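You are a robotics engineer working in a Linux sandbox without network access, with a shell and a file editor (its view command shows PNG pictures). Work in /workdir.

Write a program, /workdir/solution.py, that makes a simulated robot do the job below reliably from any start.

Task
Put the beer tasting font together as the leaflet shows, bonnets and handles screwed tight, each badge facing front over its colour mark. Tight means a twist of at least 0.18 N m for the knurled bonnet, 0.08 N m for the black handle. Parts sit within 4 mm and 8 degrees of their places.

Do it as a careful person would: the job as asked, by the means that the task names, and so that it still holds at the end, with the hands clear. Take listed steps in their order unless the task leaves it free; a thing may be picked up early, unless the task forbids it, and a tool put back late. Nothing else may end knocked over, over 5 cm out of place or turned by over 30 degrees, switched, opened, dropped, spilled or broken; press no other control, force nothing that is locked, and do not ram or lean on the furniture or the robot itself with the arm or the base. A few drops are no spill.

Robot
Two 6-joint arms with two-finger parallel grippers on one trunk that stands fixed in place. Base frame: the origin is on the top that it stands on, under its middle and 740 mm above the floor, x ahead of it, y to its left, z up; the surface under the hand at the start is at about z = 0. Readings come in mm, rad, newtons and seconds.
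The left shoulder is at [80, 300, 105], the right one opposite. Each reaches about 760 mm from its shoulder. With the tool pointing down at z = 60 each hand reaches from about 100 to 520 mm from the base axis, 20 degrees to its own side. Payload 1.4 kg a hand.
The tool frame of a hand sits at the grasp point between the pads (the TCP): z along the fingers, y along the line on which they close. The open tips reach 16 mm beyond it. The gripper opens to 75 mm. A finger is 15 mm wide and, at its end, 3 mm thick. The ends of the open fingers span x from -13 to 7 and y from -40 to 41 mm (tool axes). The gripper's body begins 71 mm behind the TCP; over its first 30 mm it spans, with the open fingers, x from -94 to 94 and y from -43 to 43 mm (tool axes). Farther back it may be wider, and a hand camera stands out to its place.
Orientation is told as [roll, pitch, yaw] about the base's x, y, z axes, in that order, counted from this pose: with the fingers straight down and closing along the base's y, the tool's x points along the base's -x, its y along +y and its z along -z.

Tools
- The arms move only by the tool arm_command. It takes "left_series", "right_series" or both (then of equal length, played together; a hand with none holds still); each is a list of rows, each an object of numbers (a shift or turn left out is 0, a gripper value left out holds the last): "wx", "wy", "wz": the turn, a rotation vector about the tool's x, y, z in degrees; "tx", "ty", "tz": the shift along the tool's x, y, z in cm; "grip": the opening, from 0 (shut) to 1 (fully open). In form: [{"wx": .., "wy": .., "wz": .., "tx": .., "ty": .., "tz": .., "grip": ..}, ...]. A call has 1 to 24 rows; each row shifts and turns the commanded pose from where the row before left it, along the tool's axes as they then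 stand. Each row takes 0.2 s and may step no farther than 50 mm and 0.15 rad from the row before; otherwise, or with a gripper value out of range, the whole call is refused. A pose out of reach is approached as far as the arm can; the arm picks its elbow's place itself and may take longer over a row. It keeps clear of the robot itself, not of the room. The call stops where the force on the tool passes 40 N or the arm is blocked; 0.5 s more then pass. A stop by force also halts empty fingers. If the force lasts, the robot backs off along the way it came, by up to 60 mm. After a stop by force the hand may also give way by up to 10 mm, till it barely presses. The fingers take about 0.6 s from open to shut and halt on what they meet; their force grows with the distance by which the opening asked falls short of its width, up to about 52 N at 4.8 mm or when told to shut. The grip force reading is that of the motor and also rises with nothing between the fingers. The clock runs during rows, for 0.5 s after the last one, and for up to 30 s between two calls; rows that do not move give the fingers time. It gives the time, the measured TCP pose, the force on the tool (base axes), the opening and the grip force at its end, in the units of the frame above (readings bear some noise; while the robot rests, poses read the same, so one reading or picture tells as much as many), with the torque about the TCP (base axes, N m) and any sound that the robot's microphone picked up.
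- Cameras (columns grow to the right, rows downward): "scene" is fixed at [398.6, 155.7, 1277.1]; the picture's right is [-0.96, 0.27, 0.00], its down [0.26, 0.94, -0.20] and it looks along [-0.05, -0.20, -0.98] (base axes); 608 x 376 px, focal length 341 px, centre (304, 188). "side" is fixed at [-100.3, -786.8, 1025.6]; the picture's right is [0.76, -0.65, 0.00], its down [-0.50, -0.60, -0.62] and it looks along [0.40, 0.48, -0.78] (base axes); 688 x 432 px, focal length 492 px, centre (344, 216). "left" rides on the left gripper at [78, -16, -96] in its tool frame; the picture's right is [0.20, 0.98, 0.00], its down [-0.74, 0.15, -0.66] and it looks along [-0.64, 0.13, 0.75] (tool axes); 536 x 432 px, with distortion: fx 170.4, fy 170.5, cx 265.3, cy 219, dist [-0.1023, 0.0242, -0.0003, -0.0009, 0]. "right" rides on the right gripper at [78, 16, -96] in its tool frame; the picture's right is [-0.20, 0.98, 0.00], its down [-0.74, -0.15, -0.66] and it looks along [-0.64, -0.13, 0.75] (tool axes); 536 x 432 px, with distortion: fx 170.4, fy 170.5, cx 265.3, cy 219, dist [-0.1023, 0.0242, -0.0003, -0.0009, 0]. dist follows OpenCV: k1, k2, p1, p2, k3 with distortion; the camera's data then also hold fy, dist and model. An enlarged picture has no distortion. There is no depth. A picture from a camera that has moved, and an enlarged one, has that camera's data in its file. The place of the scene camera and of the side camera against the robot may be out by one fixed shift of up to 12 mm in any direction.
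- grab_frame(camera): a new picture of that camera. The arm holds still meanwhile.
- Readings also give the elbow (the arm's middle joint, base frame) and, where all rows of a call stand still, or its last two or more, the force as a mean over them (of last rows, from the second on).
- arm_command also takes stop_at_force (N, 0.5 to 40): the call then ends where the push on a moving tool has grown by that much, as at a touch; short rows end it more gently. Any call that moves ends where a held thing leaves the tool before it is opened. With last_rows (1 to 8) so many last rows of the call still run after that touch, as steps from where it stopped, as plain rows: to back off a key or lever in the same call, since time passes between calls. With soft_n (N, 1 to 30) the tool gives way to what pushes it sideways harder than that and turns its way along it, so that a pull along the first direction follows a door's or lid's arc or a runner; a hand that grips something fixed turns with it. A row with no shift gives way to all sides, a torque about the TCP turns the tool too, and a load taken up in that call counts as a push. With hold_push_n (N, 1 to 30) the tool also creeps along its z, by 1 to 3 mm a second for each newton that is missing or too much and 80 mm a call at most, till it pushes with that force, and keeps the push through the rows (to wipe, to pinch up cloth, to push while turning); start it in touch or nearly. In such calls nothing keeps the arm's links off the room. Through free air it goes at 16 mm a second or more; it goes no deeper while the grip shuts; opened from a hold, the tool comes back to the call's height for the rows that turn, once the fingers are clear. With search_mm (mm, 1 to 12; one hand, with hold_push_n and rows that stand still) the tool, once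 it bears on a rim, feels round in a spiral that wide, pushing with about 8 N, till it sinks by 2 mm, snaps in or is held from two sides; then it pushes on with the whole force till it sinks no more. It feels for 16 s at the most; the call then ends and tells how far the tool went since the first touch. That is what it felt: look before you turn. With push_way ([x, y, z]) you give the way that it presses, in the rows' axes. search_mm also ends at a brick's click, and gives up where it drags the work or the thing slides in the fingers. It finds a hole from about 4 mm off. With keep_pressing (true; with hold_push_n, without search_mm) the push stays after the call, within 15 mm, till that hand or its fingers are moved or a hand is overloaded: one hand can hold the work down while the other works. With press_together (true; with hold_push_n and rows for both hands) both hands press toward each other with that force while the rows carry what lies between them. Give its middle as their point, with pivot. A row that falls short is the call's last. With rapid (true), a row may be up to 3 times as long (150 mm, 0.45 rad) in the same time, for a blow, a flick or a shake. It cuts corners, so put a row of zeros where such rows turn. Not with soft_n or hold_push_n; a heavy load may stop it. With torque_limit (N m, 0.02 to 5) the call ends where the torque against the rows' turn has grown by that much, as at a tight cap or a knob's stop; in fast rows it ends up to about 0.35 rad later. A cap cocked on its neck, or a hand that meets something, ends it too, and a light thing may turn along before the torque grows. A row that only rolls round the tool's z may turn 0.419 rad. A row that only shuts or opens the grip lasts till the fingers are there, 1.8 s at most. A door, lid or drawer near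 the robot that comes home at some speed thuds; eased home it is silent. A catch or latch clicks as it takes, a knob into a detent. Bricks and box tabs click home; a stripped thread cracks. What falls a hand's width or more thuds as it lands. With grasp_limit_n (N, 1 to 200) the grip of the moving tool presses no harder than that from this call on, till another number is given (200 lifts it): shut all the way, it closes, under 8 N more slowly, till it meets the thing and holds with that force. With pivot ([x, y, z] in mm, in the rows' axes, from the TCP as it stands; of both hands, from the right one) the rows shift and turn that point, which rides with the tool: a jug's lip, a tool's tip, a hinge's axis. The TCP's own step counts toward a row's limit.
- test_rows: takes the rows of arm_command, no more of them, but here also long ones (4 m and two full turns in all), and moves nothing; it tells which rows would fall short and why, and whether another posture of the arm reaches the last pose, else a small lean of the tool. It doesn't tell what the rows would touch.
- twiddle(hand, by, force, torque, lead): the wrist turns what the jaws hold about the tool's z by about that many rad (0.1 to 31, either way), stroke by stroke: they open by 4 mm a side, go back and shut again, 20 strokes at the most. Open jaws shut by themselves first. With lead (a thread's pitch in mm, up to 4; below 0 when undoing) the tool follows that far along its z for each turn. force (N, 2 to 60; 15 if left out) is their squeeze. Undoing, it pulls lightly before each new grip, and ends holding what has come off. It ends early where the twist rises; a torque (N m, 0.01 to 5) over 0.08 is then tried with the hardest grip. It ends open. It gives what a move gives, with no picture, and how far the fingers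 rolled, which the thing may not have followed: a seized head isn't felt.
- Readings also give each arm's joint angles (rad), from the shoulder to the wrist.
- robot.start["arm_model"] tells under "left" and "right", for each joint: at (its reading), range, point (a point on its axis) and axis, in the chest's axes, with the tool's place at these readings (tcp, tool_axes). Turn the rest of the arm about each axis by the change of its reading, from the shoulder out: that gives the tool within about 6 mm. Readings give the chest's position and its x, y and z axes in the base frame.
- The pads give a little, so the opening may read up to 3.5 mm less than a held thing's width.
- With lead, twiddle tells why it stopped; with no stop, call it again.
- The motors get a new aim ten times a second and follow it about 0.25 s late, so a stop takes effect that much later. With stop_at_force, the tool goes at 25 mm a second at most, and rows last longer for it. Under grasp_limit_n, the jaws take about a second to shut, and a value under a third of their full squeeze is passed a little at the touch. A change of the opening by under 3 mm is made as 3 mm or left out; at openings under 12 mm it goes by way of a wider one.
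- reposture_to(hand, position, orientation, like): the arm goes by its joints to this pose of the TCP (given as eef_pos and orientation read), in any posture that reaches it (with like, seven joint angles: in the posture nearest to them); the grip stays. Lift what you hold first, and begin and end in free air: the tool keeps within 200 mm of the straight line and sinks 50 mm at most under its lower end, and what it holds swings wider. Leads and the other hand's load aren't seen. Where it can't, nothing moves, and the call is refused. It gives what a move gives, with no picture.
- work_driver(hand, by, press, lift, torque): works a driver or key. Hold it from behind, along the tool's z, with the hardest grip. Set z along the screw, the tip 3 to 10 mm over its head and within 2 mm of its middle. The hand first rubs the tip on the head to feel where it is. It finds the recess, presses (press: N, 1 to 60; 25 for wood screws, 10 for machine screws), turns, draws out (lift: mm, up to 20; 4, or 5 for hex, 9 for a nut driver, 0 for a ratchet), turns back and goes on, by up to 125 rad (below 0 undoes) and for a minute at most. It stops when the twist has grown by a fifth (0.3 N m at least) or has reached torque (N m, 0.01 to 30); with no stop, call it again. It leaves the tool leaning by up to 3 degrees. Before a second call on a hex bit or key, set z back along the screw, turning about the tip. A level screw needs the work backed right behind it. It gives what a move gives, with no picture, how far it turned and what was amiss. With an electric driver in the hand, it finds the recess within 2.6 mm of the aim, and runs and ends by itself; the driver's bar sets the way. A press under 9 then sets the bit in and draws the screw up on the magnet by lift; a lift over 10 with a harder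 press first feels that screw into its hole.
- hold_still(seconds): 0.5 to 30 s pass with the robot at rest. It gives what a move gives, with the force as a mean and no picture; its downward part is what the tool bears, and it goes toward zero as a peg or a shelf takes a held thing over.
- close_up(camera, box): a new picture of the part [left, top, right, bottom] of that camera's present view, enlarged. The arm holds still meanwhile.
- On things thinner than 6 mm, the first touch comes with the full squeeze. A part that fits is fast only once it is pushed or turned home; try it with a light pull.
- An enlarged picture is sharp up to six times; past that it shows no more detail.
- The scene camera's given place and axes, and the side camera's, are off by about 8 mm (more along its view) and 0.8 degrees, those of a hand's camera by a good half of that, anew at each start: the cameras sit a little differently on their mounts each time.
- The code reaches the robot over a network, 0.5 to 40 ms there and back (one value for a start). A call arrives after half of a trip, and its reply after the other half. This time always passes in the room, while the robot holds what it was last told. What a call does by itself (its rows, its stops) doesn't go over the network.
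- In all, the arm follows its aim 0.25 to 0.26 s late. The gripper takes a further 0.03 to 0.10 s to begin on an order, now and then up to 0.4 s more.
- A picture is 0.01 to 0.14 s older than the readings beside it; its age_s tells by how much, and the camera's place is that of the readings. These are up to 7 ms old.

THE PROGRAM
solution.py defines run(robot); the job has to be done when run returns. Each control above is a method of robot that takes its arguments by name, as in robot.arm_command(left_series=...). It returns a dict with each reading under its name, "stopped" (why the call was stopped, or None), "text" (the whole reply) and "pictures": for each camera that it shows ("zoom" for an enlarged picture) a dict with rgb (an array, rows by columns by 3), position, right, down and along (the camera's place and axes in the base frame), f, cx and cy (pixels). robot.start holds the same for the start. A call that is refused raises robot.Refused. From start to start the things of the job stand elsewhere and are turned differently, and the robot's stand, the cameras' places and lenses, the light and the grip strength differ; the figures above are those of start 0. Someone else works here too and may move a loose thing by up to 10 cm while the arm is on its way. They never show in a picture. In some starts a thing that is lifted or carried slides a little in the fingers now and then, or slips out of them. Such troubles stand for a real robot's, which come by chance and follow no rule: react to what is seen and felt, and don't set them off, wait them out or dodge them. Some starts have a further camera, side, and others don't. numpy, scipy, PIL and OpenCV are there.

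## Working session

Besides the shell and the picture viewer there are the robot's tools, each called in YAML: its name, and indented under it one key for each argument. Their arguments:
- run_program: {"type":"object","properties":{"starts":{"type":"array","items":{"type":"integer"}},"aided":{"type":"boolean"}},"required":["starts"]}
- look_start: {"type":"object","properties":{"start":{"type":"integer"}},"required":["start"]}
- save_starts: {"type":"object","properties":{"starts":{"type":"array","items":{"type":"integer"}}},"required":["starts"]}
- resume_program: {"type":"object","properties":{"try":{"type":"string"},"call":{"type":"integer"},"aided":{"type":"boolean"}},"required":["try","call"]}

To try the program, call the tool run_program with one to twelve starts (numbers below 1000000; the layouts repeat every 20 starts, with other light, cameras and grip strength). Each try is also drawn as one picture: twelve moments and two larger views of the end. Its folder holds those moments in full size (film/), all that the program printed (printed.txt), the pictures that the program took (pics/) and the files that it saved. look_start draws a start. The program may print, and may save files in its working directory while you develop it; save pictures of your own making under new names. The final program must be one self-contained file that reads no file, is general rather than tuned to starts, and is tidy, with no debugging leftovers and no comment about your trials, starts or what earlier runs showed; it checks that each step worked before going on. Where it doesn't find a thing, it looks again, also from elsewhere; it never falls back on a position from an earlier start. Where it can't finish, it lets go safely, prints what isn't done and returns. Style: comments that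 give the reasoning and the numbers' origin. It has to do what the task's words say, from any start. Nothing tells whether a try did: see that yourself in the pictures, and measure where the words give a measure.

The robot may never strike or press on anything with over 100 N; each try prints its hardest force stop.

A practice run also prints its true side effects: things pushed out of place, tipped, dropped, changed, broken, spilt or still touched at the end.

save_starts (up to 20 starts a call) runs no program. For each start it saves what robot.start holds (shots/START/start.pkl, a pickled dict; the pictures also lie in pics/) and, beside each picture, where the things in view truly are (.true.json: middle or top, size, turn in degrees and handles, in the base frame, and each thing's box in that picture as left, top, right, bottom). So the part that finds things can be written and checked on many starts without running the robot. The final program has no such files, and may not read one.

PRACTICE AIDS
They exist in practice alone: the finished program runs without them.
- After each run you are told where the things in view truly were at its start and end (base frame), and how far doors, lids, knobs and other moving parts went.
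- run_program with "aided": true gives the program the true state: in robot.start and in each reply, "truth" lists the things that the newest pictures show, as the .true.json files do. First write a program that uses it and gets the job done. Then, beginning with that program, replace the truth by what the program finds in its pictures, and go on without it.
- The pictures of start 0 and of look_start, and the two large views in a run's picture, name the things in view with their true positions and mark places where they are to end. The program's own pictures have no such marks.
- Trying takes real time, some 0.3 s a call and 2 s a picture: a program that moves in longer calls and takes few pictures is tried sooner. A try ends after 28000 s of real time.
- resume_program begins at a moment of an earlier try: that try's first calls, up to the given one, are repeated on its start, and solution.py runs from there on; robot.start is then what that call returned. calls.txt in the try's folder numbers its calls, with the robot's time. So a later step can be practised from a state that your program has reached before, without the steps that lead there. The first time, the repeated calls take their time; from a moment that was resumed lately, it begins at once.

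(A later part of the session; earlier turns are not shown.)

```bash
cd /workdir; grep -nE '^\s*#|  #' final.py | cut -c1-170 | grep -viE '=====|-----' | head -120; nproc
```

```text
38:# Poses are 4 x 4 matrices in mm. A twist is a shift followed by a rotation vector.
133:# Link lengths and joint ranges are those of robot.start["arm_model"], in a chain that
134:# points straight up at zero: yaw, three pitch joints, a sideways joint and the roll.
140:# The elbow's lower bound keeps the arm 0.25 rad short of stretched, where it is unsteady.
144:JOINT_LEVERS = np.array([480, 480, 380, 240, 170, 100])     # mm that the hand moves per rad
200:# Things are modelled by a few solids. Each can list the edges that it shows to an eye, tell
201:# which sight lines it blocks, and give its distance from points. Its "look" weighs red, green
202:# and blue so that the sum rises from the background to the solid; ANY takes any contrast.
387:            # Stripes over 10 mm, against none over the next 10. A true end gives 0.15 to 0.7.
447:        # The given centre counts from the picture's corner, arrays from the first pixel's middle.
478:FINE_REACH = 4.     # mrad: half a millimetre at the fingers, about how true the models are
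479:# Columns of a table of edge points.
500:    # Sight lines stop 0.6 mm short, or a face that merely ends at an edge would hide it.
659:# Sizes come from fitting these solids to hand-camera pictures from many sides.
660:# The font's origin is on the table under its column; x points from the taps to the column.
709:        # Chrome mirrors its surroundings along the outline, so the rims count for more.
715:        # White, but in the hand's shade it is darker than what lies behind it.
739:# Where the parts belong on their boards: kind, y and z. They come in threes, 75 mm apart in x.
743:FOUND_DOUBT = spread(5, 4, .3, .002, .002, .015)       # of a thing that a fixed camera has found
747:# Tool axes; y counts from a pad's face. Measured in pictures of the gripper: each finger is a
748:# triangle with a straight edge on the camera's side and a long wing on the other.
793:    # The wings' tips meet things some millimetres sooner than they seem to.
798:    # The camera is a cube of 20 mm behind its lens, on a thin bar.
1040:            # The robot keeps the camera's lens 45 mm, and the hand 30 mm, off its own foot and upper link.
1096:        # The way may come as near to a thing as its ends do, but only near those ends.
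1116:                # This end is hemmed in, so the way out is felt for by short steps to all sides.
1193:            # Its true fits score 0.6 or more; after a false one, the arm's errors are in doubt.
1270:        # The scene camera's pole stands on the base frame's origin.
1272:        # The font stands about in the middle of the table, 840 mm from the wall on its left.
1470:# What tells a thing from above: a feature, and the height, length and width of its patch.
1530:    # The washers tell the two boards apart.
1550:        # The hands start over the low things; back and outward leads away from the font.
1561:# Length and width of the patch that a small part makes from above.
1563:# What a part rests on when it has fallen over: rings, by their heights along it and their radii.
1668:        # It may lie askew, across an edge or on a peg.
1693:        # These may be of the table's colour, but their outline is the same however they stand.
1811:                # The top of the face, which the badge in front does not hide.
1818:    # These were gone before the first pictures, so a change since then does not point to them.
1843:# Round parts are held from the side, since the wrist cannot point straight down as high up as
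1844:# the taps. Opening, squeeze, and ways to hold: the tilts (degrees from the axis; below 0 with the
1845:# hand upside down), the height of the fingertips' corner, how far it reaches past the axis, the
1846:# width there, and the cost. The later ways serve for parts that lie on the table.
1856:# Further ways that only serve to get a part out of a tight spot. For rods: the height, how far
1857:# the fingertips reach past the axis (a groove leaves little room), and the width.
1860:DISC = shift(z=47)      # the middle of a badge
1873:        # Lying on either face, by the rim. Leaning to the wings' side, the hand can stand it up.
1891:        # By the rim and slanted, so that the camera passes between the handles, which leaves
1892:        # only some 10 degrees of choice; or by the faces.
1937:                        # A clear view counts much, a straight wrist a little.
2008:        # From over its middle, neither end of a long part is well in view.
2047:    # Shutting has centred the part between the pads and squared it with them.
2093:# Where a hole is felt for: mm along the camera's line of sight, which is the less sure, and across.
2177:    # The shut fingertips are 7 mm thick. At the grid's height they also meet the tray's end.
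2188:# How far the part sinks in its three turns (mm), and the twist at which turning stops (N m).
2189:# The twists are well over the 0.18 and 0.08 asked for, as the wrist reads them only to 0.1.
2231:            # A push of some newtons, from aiming 2 mm low, starts the thread.
2250:# For each kind: the height of its foot when the job is done, when it is let go, and when it
2251:# first meets something on the way down (mm over the table), measured on the assembled font.
2254:CRAMPED = .12       # an ease below which a part is better gripped anew
2405:            # An end that rides on its rail is 9 mm up and 2 mm or more too far out.
2437:    # It may ride 6 mm up with its feet on the tray's rim: at the back (0), at the left (1) or
2438:    # right end (-1), or at a back corner (2, -2). Its bright front edge and its back edge tell most.
2450:            # Its many parallel edges fit by 0.4 even where it lies quite askew.
2562:        # Whatever has gone wrong, the hands still have to let go and get clear.
2
```

```bash
cd /workdir; ls runs | tr '\n' ' '; echo; grep -H 'TROUBLE.*slipped' runs/0[0-4]*/log.txt | grep -v 046_ | cut -c1-140
```

```text
002_start0 003_start0 004_start0 005_start0 005_start1 005_start2 005_start3 005_start4 005_start6 006_start0 007_start0 008_start0 008_start20 008_start40 008_start60 009_start0 010_start13 010_start14 010_start7 010_start8 011_start0 011_start11 011_start18 011_start7 012_start0 013_start0 014_start0 015_start0 016_start0 017_start0 018_start0 019_start0 020_start0 021_start0 022_start0 023_start0 024_start0 025_start0 025_start1 025_start2 026_start0 026_start1 026_start2 027_start0 027_start2 028_start2 029_start2 030_start2 031_start2 032_start1 032_start2 032_start3 032_start4 034_start3 035_start3 036_start10 036_start12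 036_start13 036_start14 036_start15 036_start17 036_start18 036_start5 036_start6 036_start7 036_start8 036_start9 037_start10 037_start13 037_start14 037_start15 037_start17 037_start18 037_start4 037_start5 037_start6 037_start7 037_start8 037_start9 038_start14 038_start17 038_start5 038_start8 039_start24 039_start28 039_start33 039_start34 040_start41 040_start44 040_start46 040_start52 040_start53 040_start54 040_start55 040_start57 041_start62 041_start63 041_start65 041_start67 041_start68 041_start69 041_start70 041_start71 041_start75 041_start76 041_start78 041_start79 042_start75 043_start0 044_start0 045_start80 045_start81 045_start84 045_start86 045_start87 045_start91 045_start92 045_start93 045_start94 045_start95 045_start97 045_start99 046_start13 046_start17 046_start4 046_start6 
runs/036_start17/log.txt:[335] TROUBLE the grid slipped out of the fingers
runs/036_start17/log.txt:[335] TROUBLE the grid slipped out of the fingers
runs/036_start5/log.txt:[209] TROUBLE the grid slipped out of the fingers
runs/036_start5/log.txt:[229] TROUBLE the grid slipped out of the fingers
runs/037_start8/log.txt:[301] TROUBLE the grid slipped out of the fingers
runs/038_start5/log.txt:[459] TROUBLE the washer slipped out of the fingers
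runs/038_start5/log.txt:[459] TROUBLE the washer slipped out of the fingers
runs/040_start52/log.txt:[577] TROUBLE the bonnet slipped out of the fingers
runs/041_start78/log.txt:[1147] TROUBLE the handle slipped out of the fingers
runs/041_start79/log.txt:[1139] TROUBLE the handle slipped out of the fingers
runs/045_start91/log.txt:[193] TROUBLE the grid slipped out of the fingers
runs/045_start91/log.txt:[193] TROUBLE the grid slipped out of the fingers
runs/045_start95/log.txt:[1146] TROUBLE the handle slipped out of the fingers
runs/045_start97/log.txt:[1077] TROUBLE the handle slipped out of the fingers
```

run_program:
  starts: [102,103,105,108,109,110,113,116,117,118,124,126]

```text
start 102: the program ran to its end; ended at 2184 s after 1631 calls; force stops 0; side effects: none; picture: runs/047_start102/film.png
truly, at the start (base frame, mm): ball pin middle [336.0, -47.0, 43.0], turned -95.0 degrees; nylon washer middle [339.0, -2.0, 21.0], turned -95.0 degrees; yellow beer badge middle [250.0, -528.0, 48.0], turned -103.0 degrees; ball pin middle [410.0, -54.0, 43.0], turned -95.0 degrees; nylon washer middle [414.0, -9.0, 21.0], turned -95.0 degrees; blue beer badge middle [323.0, -545.0, 48.0], turned -103.0 degrees; ball pin middle [485.0, -60.0, 43.0], turned -95.0 degrees; nylon washer middle [489.0, -15.0, 21.0], turned -95.0 degrees; red beer badge middle [176.0, -512.0, 48.0], turned -103.0 degrees; narrow drip tray middle [336.0, 164.0, 11.0], turned 10.0 degrees; drip grid middle [314.0, -663.0, 7.0], turned 5.0 degrees; knurled bonnet middle [343.0, 42.0, 18.0], turned -95.0 degrees; black handle middle [192.0, -441.0, 48.0], turned -103.0 degrees; knurled bonnet middle [434.0, 40.0, 18.0], turned -158.0 degrees; black handle middle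 [265.0, -457.0, 48.0], turned -103.0 degrees; knurled bonnet middle [493.0, 29.0, 18.0], turned -95.0 degrees
truly, at the end (base frame, mm): ball pin middle [355.0, -155.0, 205.0], turned -105.0 degrees; nylon washer middle [355.0, -250.0, 200.0], turned -136.0 degrees; yellow beer badge middle [445.0, -155.0, 237.0], turned -90.0 degrees; ball pin middle [355.0, -250.0, 205.0], turned -107.0 degrees; nylon washer middle [355.0, -155.0, 200.0], turned -106.0 degrees; blue beer badge middle [445.0, -250.0, 237.0], turned -90.0 degrees; ball pin middle [355.0, -345.0, 205.0], turned -75.0 degrees; nylon washer middle [355.0, -345.0, 200.0], turned -127.0 degrees; red beer badge middle [445.0, -345.0, 237.0], turned -90.0 degrees; narrow drip tray middle [336.0, -249.0, 19.0], turned -90.0 degrees; drip grid middle [337.0, -250.0, 31.0], turned 90.0 degrees; knurled bonnet middle [355.0, -250.0, 199.0], turned -150.0 degrees; black handle middle [355.0, -345.0, 262.0], turned -23.0 degrees; knurled bonnet middle [355.0, -345.0, 199.0], turned 125.0 degrees; black handle middle [355.0, -155.0, 262.0], turned -25.0 degrees; knurled bonnet middle [355.0, -155.0, 199.0], turned -117.0 degrees
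Trying again, as the washer does not go in.
Trying again, as the washer does not go in.
Trying again, as the washer does not go in.
Trying again, as the washer does not go in.
Trying again, as the bonnet slipped out of the fingers.
The font is put together.

start 103: the program ran to its end; ended at 2374 s after 1483 calls; force stops 0; side effects: none; picture: runs/047_start103/film.png
truly, at the start (base frame, mm): ball pin middle [303.0, 84.0, 43.0], turned -91.0 degrees; nylon washer middle [303.0, 129.0, 21.0], turned -91.0 degrees; yellow beer badge middle [355.0, -421.0, 48.0], turned -96.0 degrees; ball pin middle [378.0, 83.0, 43.0], turned -91.0 degrees; nylon washer middle [378.0, 128.0, 21.0], turned -91.0 degrees; blue beer badge middle [429.0, -429.0, 48.0], turned -96.0 degrees; ball pin middle [453.0, 82.0, 43.0], turned -91.0 degrees; nylon washer middle [453.0, 127.0, 21.0], turned -91.0 degrees; red beer badge middle [280.0, -413.0, 48.0], turned -96.0 degrees; narrow drip tray middle [304.0, 276.0, 11.0], turned 5.0 degrees; drip grid middle [329.0, -616.0, 7.0], turned -144.0 degrees; knurled bonnet middle [304.0, 173.0, 18.0], turned -91.0 degrees; black handle middle [289.0, -340.0, 48.0], turned -96.0 degrees; knurled bonnet middle [379.0, 172.0, 18.0], turned -91.0 degrees; black handle middle [363.0, -348.0, 48.0], turned -96.0 degrees; knurled bonnet middle [454.0, 171.0, 18.0], turned -91.0 degrees
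truly, at the end (base frame, mm): ball pin middle [355.0, -55.0, 205.0], turned -91.0 degrees; yellow beer badge middle [445.0, -55.0, 237.0], turned -90.0 degrees; ball pin middle [355.0, -150.0, 205.0], turned -119.0 degrees; blue beer badge middle [445.0, -150.0, 237.0], turned -90.0 degrees; ball pin middle [355.0, -245.0, 205.0], turned -90.0 degrees; red beer badge middle [445.0, -245.0, 237.0], turned -90.0 degrees; narrow drip tray middle [335.0, -150.0, 19.0], turned -90.0 degrees; drip grid middle [336.0, -150.0, 31.0], turned -90.0 degrees; knurled bonnet middle [355.0, -55.0, 199.0], turned -117.0 degrees; black handle middle [355.0, -55.0, 262.0], turned -72.0 degrees; knurled bonnet middle [355.0, -150.0, 199.0], turned -135.0 degrees; black handle middle [355.0, -150.0, 262.0], turned -55.0 degrees; knurled bonnet middle [355.0, -245.0, 199.0], turned -101.0 degrees; black handle middle [355.0, -245.0, 262.0], turned -68.0 degrees
The font is put together.

start 105: the program ran to its end; ended at 350 s after 233 calls; force stops 0; side effects: none; picture: runs/047_start105/film.png
truly, at the start (base frame, mm): ball pin middle [308.0, 48.0, 43.0], turned -91.0 degrees; nylon washer middle [309.0, 93.0, 21.0], turned -91.0 degrees; yellow beer badge middle [380.0, -428.0, 48.0], turned -90.0 degrees; ball pin middle [383.0, 47.0, 43.0], turned -91.0 degrees; nylon washer middle [384.0, 92.0, 21.0], turned -91.0 degrees; blue beer badge middle [455.0, -428.0, 48.0], turned -90.0 degrees; ball pin middle [458.0, 45.0, 43.0], turned -91.0 degrees; nylon washer middle [459.0, 90.0, 21.0], turned -91.0 degrees; red beer badge middle [305.0, -428.0, 48.0], turned -90.0 degrees; narrow drip tray middle [303.0, 310.0, 11.0], turned 59.0 degrees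; drip grid middle [342.0, -616.0, 7.0], turned 131.0 degrees; knurled bonnet middle [310.0, 137.0, 18.0], turned -91.0 degrees; black handle middle [291.0, -371.0, 22.0], turned -69.0 degrees; knurled bonnet middle [385.0, 136.0, 18.0], turned -91.0 degrees; black handle middle [380.0, -355.0, 48.0], turned -90.0 degrees; knurled bonnet middle [460.0, 134.0, 18.0], turned -91.0 degrees
truly, at the end (base frame, mm): ball pin middle [308.0, 48.0, 43.0], turned -91.0 degrees; nylon washer middle [309.0, 93.0, 21.0], turned -91.0 degrees; yellow beer badge middle [380.0, -428.0, 48.0], turned -90.0 degrees; ball pin middle [383.0, 47.0, 43.0], turned -91.0 degrees; nylon washer middle [384.0, 92.0, 21.0], turned -91.0 degrees; blue beer badge middle [455.0, -428.0, 48.0], turned -90.0 degrees; ball pin middle [458.0, 45.0, 43.0], turned -91.0 degrees; nylon washer middle [459.0, 90.0, 21.0], turned -91.0 degrees; red beer badge middle [305.0, -428.0, 48.0], turned -90.0 degrees; narrow drip tray middle [335.0, -149.0, 19.0], turned -90.0 degrees; drip grid middle [325.0, -96.0, 31.0], turned -85.0 degrees; knurled bonnet middle [310.0, 137.0, 18.0], turned -91.0 degrees; black handle middle [291.0, -371.0, 22.0], turned -69.0 degrees; knurled bonnet middle [385.0, 136.0, 18.0], turned -91.0 degrees; black handle middle [380.0, -355.0, 48.0], turned -90.0 degrees; knurled bonnet middle [460.0, 134.0, 18.0], turned -91.0 degrees
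Trying again, as the grid is not where it was put.
Trying again, as no arm can bring the grid to its place.
Stopped, as no arm can bring the grid to its place. Not done: the grid, the pins, the washers, the bonnets, the handles, the badges

start 108: the program ran to its end; ended at 2421 s after 1472 calls; force stops 0; side effects: none; picture: runs/047_start108/film.png
truly, at the start (base frame, mm): ball pin middle [255.0, 157.0, 43.0], turned -81.0 degrees; nylon washer middle [248.0, 201.0, 21.0], turned -81.0 degrees; yellow beer badge middle [408.0, -317.0, 48.0], turned -89.0 degrees; ball pin middle [329.0, 169.0, 43.0], turned -81.0 degrees; nylon washer middle [322.0, 213.0, 21.0], turned -81.0 degrees; blue beer badge middle [483.0, -316.0, 48.0], turned -89.0 degrees; ball pin middle [403.0, 181.0, 43.0], turned -81.0 degrees; nylon washer middle [396.0, 225.0, 21.0], turned -81.0 degrees; red beer badge middle [333.0, -318.0, 48.0], turned -89.0 degrees; narrow drip tray middle [271.0, 387.0, 11.0], turned 16.0 degrees; drip grid middle [361.0, -504.0, 7.0], turned 151.0 degrees; knurled bonnet middle [241.0, 245.0, 18.0], turned -81.0 degrees; black handle middle [333.0, -245.0, 48.0], turned -89.0 degrees; knurled bonnet middle [315.0, 257.0, 18.0], turned -81.0 degrees; black handle middle [425.0, -247.0, 22.0], turned -116.0 degrees; knurled bonnet middle [378.0, 270.0, 18.0], turned -114.0 degrees
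truly, at the end (base frame, mm): yellow beer badge middle [445.0, 45.0, 237.0], turned -90.0 degrees; ball pin middle [355.0, 45.0, 205.0], turned -105.0 degrees; blue beer badge middle [445.0, -50.0, 237.0], turned -90.0 degrees; ball pin middle [355.0, -50.0, 205.0], turned -104.0 degrees; red beer badge middle [445.0, -145.0, 237.0], turned -90.0 degrees; narrow drip tray middle [336.0, -51.0, 19.0], turned -90.0 degrees; drip grid middle [337.0, -50.0, 31.0], turned -90.0 degrees; knurled bonnet middle [355.0, 45.0, 199.0], turned -119.0 degrees; black handle middle [355.0, 45.0, 262.0], turned -55.0 degrees; knurled bonnet middle [355.0, -50.0, 199.0], turned -134.0 degrees; black handle middle [355.0, -145.0, 262.0], turned -120.0 degrees; knurled bonnet middle [355.0, -145.0, 199.0], turned 133.0 degrees; black handle middle [355.0, -50.0, 262.0], turned -117.0 degrees
Trying again, as the handle is not where it was.
Trying again, as the fingers missed the handle.
Trying again, as the fingers missed the handle.
Trying again, as the fingers missed the handle.
Trying again, as the fingers missed the handle.
Trying again, as the fingers missed the handle.
The font is put together.

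start 109: the program ran to its end; ended at 277 s after 156 calls; force stops 0; side effects: wj drip is still touched; picture: runs/047_start109/film.png
truly, at the start (base frame, mm): ball pin middle [274.0, 59.0, 43.0], turned -91.0 degrees; nylon washer middle [275.0, 104.0, 21.0], turned -91.0 degrees; yellow beer badge middle [437.0, -447.0, 48.0], turned -91.0 degrees; ball pin middle [349.0, 57.0, 43.0], turned -91.0 degrees; nylon washer middle [350.0, 102.0, 21.0], turned -91.0 degrees; blue beer badge middle [512.0, -448.0, 48.0], turned -91.0 degrees; ball pin middle [424.0, 56.0, 43.0], turned -91.0 degrees; nylon washer middle [425.0, 101.0, 21.0], turned -91.0 degrees; red beer badge middle [362.0, -446.0, 48.0], turned -91.0 degrees; narrow drip tray middle [359.0, 349.0, 11.0], turned 8.0 degrees; drip grid middle [232.0, -554.0, 7.0], turned -169.0 degrees; knurled bonnet middle [276.0, 148.0, 18.0], turned -91.0 degrees; black handle middle [363.0, -373.0, 48.0], turned -91.0 degrees; knurled bonnet middle [351.0, 146.0, 18.0], turned -91.0 degrees; black handle middle [438.0, -374.0, 48.0], turned -91.0 degrees; knurled bonnet middle [444.0, 161.0, 18.0], turned 19.0 degrees
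truly, at the end (base frame, mm): ball pin middle [274.0, 59.0, 43.0], turned -91.0 degrees; nylon washer middle [275.0, 104.0, 21.0], turned -91.0 degrees; yellow beer badge middle [437.0, -447.0, 48.0], turned -91.0 degrees; ball pin middle [349.0, 57.0, 43.0], turned -91.0 degrees; nylon washer middle [350.0, 102.0, 21.0], turned -91.0 degrees; blue beer badge middle [512.0, -448.0, 48.0], turned -91.0 degrees; ball pin middle [424.0, 56.0, 43.0], turned -91.0 degrees; nylon washer middle [425.0, 101.0, 21.0], turned -91.0 degrees; red beer badge middle [362.0, -446.0, 48.0], turned -91.0 degrees; narrow drip tray middle [-121.0, 430.0, 156.0], turned 139.0 degrees; drip grid middle [232.0, -554.0, 7.0], turned -169.0 degrees; knurled bonnet middle [276.0, 148.0, 18.0], turned -91.0 degrees; black handle middle [363.0, -373.0, 48.0], turned -91.0 degrees; knurled bonnet middle [351.0, 146.0, 18.0], turned -91.0 degrees; black handle middle [438.0, -374.0, 48.0], turned -91.0 degrees; knurled bonnet middle [444.0, 161.0, 18.0], turned 19.0 degrees
Trying again, as the tray slipped out of the fingers.
Trying again, as the tray is nowhere to be seen.
Stopped, as the tray is nowhere to be seen. Not done: the tray, the grid, the pins, the washers, the bonnets, the handles, the badges

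start 110: the program ran to its end; ended at 2434 s after 1526 calls; force stops 0; side effects: none; picture: runs/047_start110/film.png
truly, at the start (base frame, mm): ball pin middle [301.0, 118.0, 43.0], turned -88.0 degrees; nylon washer middle [300.0, 163.0, 21.0], turned -88.0 degrees; yellow beer badge middle [316.0, -378.0, 48.0], turned -89.0 degrees; ball pin middle [376.0, 121.0, 43.0], turned -88.0 degrees; nylon washer middle [375.0, 166.0, 21.0], turned -88.0 degrees; blue beer badge middle [391.0, -377.0, 48.0], turned -89.0 degrees; ball pin middle [451.0, 123.0, 43.0], turned -88.0 degrees; nylon washer middle [450.0, 168.0, 21.0], turned -88.0 degrees; red beer badge middle [241.0, -379.0, 48.0], turned -89.0 degrees; narrow drip tray middle [318.0, 346.0, 11.0], turned 169.0 degrees; drip grid middle [360.0, -538.0, 7.0], turned 176.0 degrees; knurled bonnet middle [299.0, 207.0, 18.0], turned -88.0 degrees; black handle middle [240.0, -306.0, 48.0], turned -89.0 degrees; knurled bonnet middle [358.0, 227.0, 18.0], turned 3.0 degrees; black handle middle [315.0, -305.0, 48.0], turned -89.0 degrees; knurled bonnet middle [448.0, 212.0, 18.0], turned -88.0 degrees
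truly, at the end (base frame, mm): ball pin middle [305.0, -5.0, 205.0], turned -89.0 degrees; yellow beer badge middle [395.0, -5.0, 237.0], turned -90.0 degrees; ball pin middle [305.0, -100.0, 205.0], turned -121.0 degrees; blue beer badge middle [395.0, -100.0, 237.0], turned -90.0 degrees; ball pin middle [305.0, -195.0, 205.0], turned -75.0 degrees; red beer badge middle [395.0, -195.0, 237.0], turned -90.0 degrees; narrow drip tray middle [286.0, -100.0, 19.0], turned 90.0 degrees; drip grid middle [287.0, -100.0, 31.0], turned -90.0 degrees; knurled bonnet middle [305.0, -100.0, 199.0], turned -132.0 degrees; black handle middle [305.0, -5.0, 262.0], turned -54.0 degrees; knurled bonnet middle [305.0, -5.0, 199.0], turned -43.0 degrees; black handle middle [305.0, -195.0, 262.0], turned -39.0 degrees; knurled bonnet middle [305.0, -195.0, 199.0], turned 166.0 degrees; black handle middle [305.0, -100.0, 262.0], turned -24.0 degrees
The font is put together.

start 113: the program ran to its end; ended at 2183 s after 1351 calls; force stops 0; side effects: none; picture: runs/047_start113/film.png
truly, at the start (base frame, mm): ball pin middle [188.0, 182.0, 43.0], turned -101.0 degrees; nylon washer middle [197.0, 226.0, 21.0], turned -101.0 degrees; yellow beer badge middle [388.0, -327.0, 48.0], turned -94.0 degrees; ball pin middle [262.0, 167.0, 43.0], turned -101.0 degrees; nylon washer middle [271.0, 211.0, 21.0], turned -101.0 degrees; blue beer badge middle [463.0, -333.0, 48.0], turned -94.0 degrees; ball pin middle [335.0, 152.0, 43.0], turned -101.0 degrees; nylon washer middle [344.0, 197.0, 21.0], turned -101.0 degrees; red beer badge middle [314.0, -322.0, 48.0], turned -94.0 degrees; narrow drip tray middle [265.0, 435.0, 11.0], turned -21.0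 degrees; drip grid middle [384.0, -499.0, 7.0], turned -177.0 degrees; knurled bonnet middle [206.0, 269.0, 18.0], turned -101.0 degrees; black handle middle [319.0, -249.0, 48.0], turned -94.0 degrees; knurled bonnet middle [279.0, 255.0, 18.0], turned -101.0 degrees; black handle middle [384.0, -221.0, 12.0], turned 85.0 degrees; knurled bonnet middle [353.0, 240.0, 18.0], turned -101.0 degrees
truly, at the end (base frame, mm): ball pin middle [355.0, 45.0, 205.0], turned -135.0 degrees; yellow beer badge middle [445.0, 45.0, 237.0], turned -90.0 degrees; ball pin middle [355.0, -145.0, 205.0], turned -136.0 degrees; nylon washer middle [356.0, -145.0, 200.0], turned -135.0 degrees; blue beer badge middle [445.0, -50.0, 237.0], turned -90.0 degrees; ball pin middle [355.0, -50.0, 205.0], turned -120.0 degrees; red beer badge middle [445.0, -145.0, 237.0], turned -90.0 degrees; narrow drip tray middle [336.0, -51.0, 19.0], turned -90.0 degrees; drip grid middle [337.0, -53.0, 31.0], turned -90.0 degrees; knurled bonnet middle [355.0, 45.0, 199.0], turned -147.0 degrees; black handle middle [355.0, 45.0, 262.0], turned -72.0 degrees; knurled bonnet middle [355.0, -145.0, 199.0], turned -148.0 degrees; black handle middle [355.0, -145.0, 262.0], turned 115.0 degrees; knurled bonnet middle [355.0, -50.0, 199.0], turned -133.0 degrees; black handle middle [355.0, -50.0, 262.0], turned -39.0 degrees
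Trying again, as the right hand has bumped into something.
The font is put together.

start 116: the program ran to its end; ended at 2063 s after 1323 calls; force stops 0; side effects: none; picture: runs/047_start116/film.png
truly, at the start (base frame, mm): ball pin middle [279.0, 139.0, 43.0], turned -83.0 degrees; nylon washer middle [273.0, 184.0, 21.0], turned -83.0 degrees; yellow beer badge middle [282.0, -330.0, 48.0], turned -98.0 degrees; ball pin middle [353.0, 149.0, 43.0], turned -83.0 degrees; nylon washer middle [348.0, 194.0, 21.0], turned -83.0 degrees; blue beer badge middle [356.0, -341.0, 48.0], turned -98.0 degrees; ball pin middle [428.0, 158.0, 43.0], turned -83.0 degrees; nylon washer middle [422.0, 203.0, 21.0], turned -83.0 degrees; red beer badge middle [207.0, -319.0, 48.0], turned -98.0 degrees; narrow drip tray middle [346.0, 384.0, 11.0], turned -164.0 degrees; drip grid middle [268.0, -433.0, 7.0], turned -1.0 degrees; knurled bonnet middle [268.0, 228.0, 18.0], turned -83.0 degrees; black handle middle [218.0, -247.0, 48.0], turned -98.0 degrees; knurled bonnet middle [342.0, 237.0, 18.0], turned -83.0 degrees; black handle middle [292.0, -258.0, 48.0], turned -98.0 degrees; knurled bonnet middle [417.0, 247.0, 18.0], turned -83.0 degrees
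truly, at the end (base frame, mm): ball pin middle [355.0, 45.0, 205.0], turned -91.0 degrees; yellow beer badge middle [445.0, 45.0, 237.0], turned -91.0 degrees; blue beer badge middle [445.0, -50.0, 237.0], turned -90.0 degrees; red beer badge middle [445.0, -145.0, 237.0], turned -90.0 degrees; narrow drip tray middle [336.0, -51.0, 19.0], turned 90.0 degrees; drip grid middle [337.0, -52.0, 31.0], turned 90.0 degrees; knurled bonnet middle [355.0, -50.0, 199.0], turned -120.0 degrees; black handle middle [355.0, -50.0, 262.0], turned -68.0 degrees; knurled bonnet middle [355.0, -145.0, 199.0], turned -104.0 degrees; black handle middle [355.0, 45.0, 262.0], turned -72.0 degrees; knurled bonnet middle [355.0, 45.0, 199.0], turned -134.0 degrees; black handle middle [355.0, -145.0, 262.0], turned -60.0 degrees
The font is put together.

start 117: the program ran to its end; ended at 1101 s after 540 calls; force stops 0; side effects: none; picture: runs/047_start117/film.png
truly, at the start (base frame, mm): ball pin middle [284.0, 46.0, 43.0], turned -91.0 degrees; nylon washer middle [285.0, 91.0, 21.0], turned -91.0 degrees; yellow beer badge middle [345.0, -420.0, 48.0], turned -88.0 degrees; ball pin middle [359.0, 45.0, 43.0], turned -91.0 degrees; nylon washer middle [360.0, 90.0, 21.0], turned -91.0 degrees; blue beer badge middle [420.0, -418.0, 48.0], turned -88.0 degrees; ball pin middle [434.0, 44.0, 43.0], turned -91.0 degrees; nylon washer middle [435.0, 89.0, 21.0], turned -91.0 degrees; red beer badge middle [270.0, -422.0, 48.0], turned -88.0 degrees; narrow drip tray middle [259.0, 275.0, 11.0], turned 168.0 degrees; drip grid middle [284.0, -538.0, 7.0], turned 2.0 degrees; knurled bonnet middle [286.0, 151.0, 18.0], turned -53.0 degrees; black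 handle middle [284.0, -339.0, 22.0], turned -138.0 degrees; knurled bonnet middle [360.0, 134.0, 18.0], turned -91.0 degrees; black handle middle [345.0, -327.0, 21.0], turned -149.0 degrees; knurled bonnet middle [435.0, 133.0, 18.0], turned -91.0 degrees
truly, at the end (base frame, mm): ball pin middle [284.0, 46.0, 43.0], turned -91.0 degrees; nylon washer middle [285.0, 91.0, 21.0], turned -91.0 degrees; yellow beer badge middle [345.0, -420.0, 48.0], turned -88.0 degrees; ball pin middle [359.0, 45.0, 43.0], turned -91.0 degrees; nylon washer middle [360.0, 90.0, 21.0], turned -91.0 degrees; blue beer badge middle [420.0, -418.0, 48.0], turned -88.0 degrees; ball pin middle [434.0, 44.0, 43.0], turned -91.0 degrees; nylon washer middle [435.0, 89.0, 21.0], turned -91.0 degrees; red beer badge middle [270.0, -422.0, 48.0], turned -88.0 degrees; narrow drip tray middle [336.0, -149.0, 19.0], turned 90.0 degrees; drip grid middle [338.0, -152.0, 34.0], turned 91.0 degrees; knurled bonnet middle [286.0, 151.0, 18.0], turned -53.0 degrees; black handle middle [284.0, -339.0, 22.0], turned -138.0 degrees; knurled bonnet middle [360.0, 134.0, 18.0], turned -91.0 degrees; black handle middle [345.0, -327.0, 21.0], turned -149.0 degrees; knurled bonnet middle [435.0, 133.0, 18.0], turned -91.0 degrees
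Trying again, as no finger reaches the grid.
Trying again, as no finger reaches the grid.
Trying again, as no finger reaches the grid.
Trying again, as no finger reaches the grid.
Trying again, as no finger reaches the grid.
Trying again, as no finger reaches the grid.
Trying again, as no finger reaches the grid.
Trying again, as no finger reaches the grid.
Trying again, as no finger reaches the grid.
Trying again, as no finger reaches the grid.
Trying again, as no finger reaches the grid.
Trying again, as no finger reaches the grid.
Stopped, as the grid is not in its place: no finger reaches the grid. Not done: the grid, the pins, the washers, the bonnets, the handles, the badges

start 118: the program ran to its end; ended at 409 s after 236 calls; force stops 1, the hardest at 46 N; side effects: wj drip is still touched; picture: runs/047_start118/film.png
truly, at the start (base frame, mm): ball pin middle [161.0, 152.0, 43.0], turned -105.0 degrees; yellow beer badge middle [323.0, -388.0, 48.0], turned -92.0 degrees; ball pin middle [234.0, 133.0, 43.0], turned -105.0 degrees; blue beer badge middle [398.0, -391.0, 48.0], turned -92.0 degrees; ball pin middle [306.0, 114.0, 43.0], turned -105.0 degrees; nylon washer middle [318.0, 158.0, 21.0], turned -105.0 degrees; red beer badge middle [248.0, -385.0, 48.0], turned -92.0 degrees; narrow drip tray middle [276.0, 374.0, 11.0], turned -172.0 degrees; drip grid middle [272.0, -523.0, 7.0], turned -10.0 degrees; knurled bonnet middle [184.0, 238.0, 18.0], turned -105.0 degrees; black handle middle [251.0, -312.0, 48.0], turned -92.0 degrees; knurled bonnet middle [271.0, 219.0, 18.0], turned 157.0 degrees; black handle middle [339.0, -299.0, 21.0], turned 48.0 degrees; knurled bonnet middle [329.0, 200.0, 18.0],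 turned -105.0 degrees; black handle middle [401.0, -318.0, 48.0], turned -92.0 degrees; handle board middle [324.0, -360.0, 13.0], turned -92.0 degrees
truly, at the end (base frame, mm): ball pin middle [161.0, 152.0, 43.0], turned -105.0 degrees; yellow beer badge middle [323.0, -388.0, 48.0], turned -92.0 degrees; ball pin middle [234.0, 133.0, 43.0], turned -105.0 degrees; blue beer badge middle [398.0, -391.0, 48.0], turned -92.0 degrees; ball pin middle [306.0, 114.0, 43.0], turned -105.0 degrees; nylon washer middle [318.0, 158.0, 21.0], turned -105.0 degrees; red beer badge middle [248.0, -385.0, 48.0], turned -92.0 degrees; narrow drip tray middle [198.0, -59.0, 90.0], turned 119.0 degrees; drip grid middle [272.0, -523.0, 7.0], turned -10.0 degrees; knurled bonnet middle [184.0, 238.0, 18.0], turned -105.0 degrees; black handle middle [251.0, -312.0, 48.0], turned -92.0 degrees; knurled bonnet middle [271.0, 219.0, 18.0], turned 157.0 degrees; black handle middle [339.0, -299.0, 21.0], turned 48.0 degrees; knurled bonnet middle [329.0, 200.0, 18.0], turned -105.0 degrees; black handle middle [401.0, -318.0, 48.0], turned -92.0 degrees; parts board middle [245.0, 177.0, 13.0], turned -105.0 degrees
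Trying again, as the left arm is stopped on its way.
Trying again, as the left arm is stopped on its way.
Trying again, as the left arm is stopped on its way.
Trying again, as the tray does not go in.
Trying again, as the tray cannot be brought over its place.
Trying again, as the tray cannot be brought over its place.
Trying again, as the tray cannot be brought over its place.
Trying again, as the left hand has bumped into something.
Stopped, as there is no place to put the tray down. Not done: the tray, the grid, the pins, the washers, the bonnets, the handles, the badges
The hands are not parked, as there is no place to put the tray down.

start 124: the program ran to its end; ended at 2446 s after 1582 calls; force stops 0; side effects: none; picture: runs/047_start124/film.png
truly, at the start (base frame, mm): ball pin middle [342.0, 102.0, 43.0], turned -98.0 degrees; nylon washer middle [348.0, 146.0, 21.0], turned -98.0 degrees; yellow beer badge middle [328.0, -421.0, 48.0], turned -89.0 degrees; ball pin middle [416.0, 92.0, 43.0], turned -98.0 degrees; nylon washer middle [422.0, 136.0, 21.0], turned -98.0 degrees; blue beer badge middle [403.0, -420.0, 48.0], turned -89.0 degrees; ball pin middle [491.0, 82.0, 43.0], turned -98.0 degrees; nylon washer middle [497.0, 126.0, 21.0], turned -98.0 degrees; red beer badge middle [253.0, -422.0, 48.0], turned -89.0 degrees; narrow drip tray middle [264.0, 306.0, 11.0], turned 180.0 degrees; drip grid middle [401.0, -526.0, 7.0], turned 172.0 degrees; knurled bonnet middle [354.0, 190.0, 18.0], turned -98.0 degrees; black handle middle [265.0, -314.0, 12.0], turned 82.0 degrees; knurled bonnet middle [428.0, 180.0, 18.0], turned -98.0 degrees; black handle middle [315.0, -336.0, 21.0], turned -92.0 degrees; knurled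 bonnet middle [503.0, 170.0, 18.0], turned -98.0 degrees
truly, at the end (base frame, mm): ball pin middle [355.0, -55.0, 205.0], turned -105.0 degrees; nylon washer middle [355.0, -55.0, 200.0], turned -107.0 degrees; yellow beer badge middle [445.0, -55.0, 237.0], turned -90.0 degrees; ball pin middle [355.0, -150.0, 205.0], turned -120.0 degrees; nylon washer middle [356.0, -150.0, 200.0], turned -126.0 degrees; blue beer badge middle [445.0, -150.0, 237.0], turned -90.0 degrees; ball pin middle [355.0, -245.0, 205.0], turned -89.0 degrees; nylon washer middle [356.0, -244.0, 200.0], turned -96.0 degrees; red beer badge middle [445.0, -245.0, 237.0], turned -90.0 degrees; narrow drip tray middle [336.0, -151.0, 19.0], turned 90.0 degrees; drip grid middle [337.0, -153.0, 31.0], turned -90.0 degrees; knurled bonnet middle [355.0, -55.0, 199.0], turned -135.0 degrees; black handle middle [355.0, -150.0, 262.0], turned -63.0 degrees; knurled bonnet middle [355.0, -150.0, 199.0], turned -103.0 degrees; black handle middle [355.0, -55.0, 262.0], turned -168.0 degrees; knurled bonnet middle [355.0, -245.0, 199.0], turned -154.0 degrees
Trying again, as the bonnet is not where it was.
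Trying again, as the fingers missed the handle.
Trying again, as the handle is not where it was.
The font is put together.

start 126: the program ran to its end; ended at 2184 s after 1402 calls; force stops 0; side effects: none; picture: runs/047_start126/film.png
truly, at the start (base frame, mm): ball pin middle [268.0, 95.0, 43.0], turned -87.0 degrees; nylon washer middle [265.0, 140.0, 21.0], turned -87.0 degrees; yellow beer badge middle [312.0, -374.0, 48.0], turned -93.0 degrees; ball pin middle [342.0, 99.0, 43.0], turned -87.0 degrees; nylon washer middle [340.0, 144.0, 21.0], turned -87.0 degrees; blue beer badge middle [386.0, -377.0, 48.0], turned -93.0 degrees; ball pin middle [417.0, 103.0, 43.0], turned -87.0 degrees; nylon washer middle [415.0, 148.0, 21.0], turned -87.0 degrees; red beer badge middle [237.0, -370.0, 48.0], turned -93.0 degrees; narrow drip tray middle [266.0, 360.0, 11.0], turned 37.0 degrees; drip grid middle [265.0, -467.0, 7.0], turned 180.0 degrees; knurled bonnet middle [263.0, 184.0, 18.0], turned -87.0 degrees; black handle middle [240.0, -297.0, 48.0], turned -93.0 degrees; knurled bonnet middle [338.0, 188.0, 18.0], turned -87.0 degrees; black handle middle [296.0, -293.0, 21.0], turned -143.0 degrees; knurled bonnet middle [413.0, 192.0, 18.0], turned -87.0 degrees
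truly, at the end (base frame, mm): yellow beer badge middle [395.0, -5.0, 237.0], turned -90.0 degrees; ball pin middle [305.0, -195.0, 205.0], turned -106.0 degrees; blue beer badge middle [395.0, -100.0, 237.0], turned -90.0 degrees; red beer badge middle [395.0, -195.0, 237.0], turned -90.0 degrees; narrow drip tray middle [286.0, -99.0, 19.0], turned -90.0 degrees; drip grid middle [287.0, -99.0, 31.0], turned -90.0 degrees; knurled bonnet middle [305.0, -5.0, 199.0], turned -120.0 degrees; black handle middle [305.0, -5.0, 262.0], turned -57.0 degrees; knurled bonnet middle [305.0, -100.0, 199.0], turned -114.0 degrees; black handle middle [305.0, -195.0, 262.0], turned -170.0 degrees; knurled bonnet middle [305.0, -195.0, 199.0], turned -147.0 degrees; black handle middle [305.0, -100.0, 262.0], turned -43.0 degrees
Trying again, as the bonnet is not where it was.
Trying again, as the handle is not where it was.
The font is put together.
```

```bash
cd /workdir; for s in 105 109 117 118; do echo == $s; ls runs/047_start$s; ls runs/047_start$s/pics | wc -l; done; head -5 runs/047_start109/calls.txt | cut -c1-250; ls runs/047_start109/pics | head -20
```

```text
== 105
calls.txt
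film
film.png
pics
printed.txt
solution.py
224
== 109
calls.txt
film
film.png
pics
printed.txt
solution.py
166
== 117
calls.txt
film
film.png
pics
printed.txt
solution.py
360
== 118
calls.txt
film
film.png
pics
printed.txt
solution.py
190
1 5.4 s arm_command
2 6.7 s arm_command
3 12.0 s arm_command
4 13.4 s arm_command
5 13.5 s grab_frame
000_left.json
000_left.png
000_right.json
000_right.png
000_scene.json
000_scene.png
000_side.json
000_side.png
007_scene.json
007_scene.png
008_zoom.json
008_zoom.png
009_zoom.json
009_zoom.png
010_zoom.json
010_zoom.png
011_side.json
011_side.png
012_zoom.json
012_zoom.png
```

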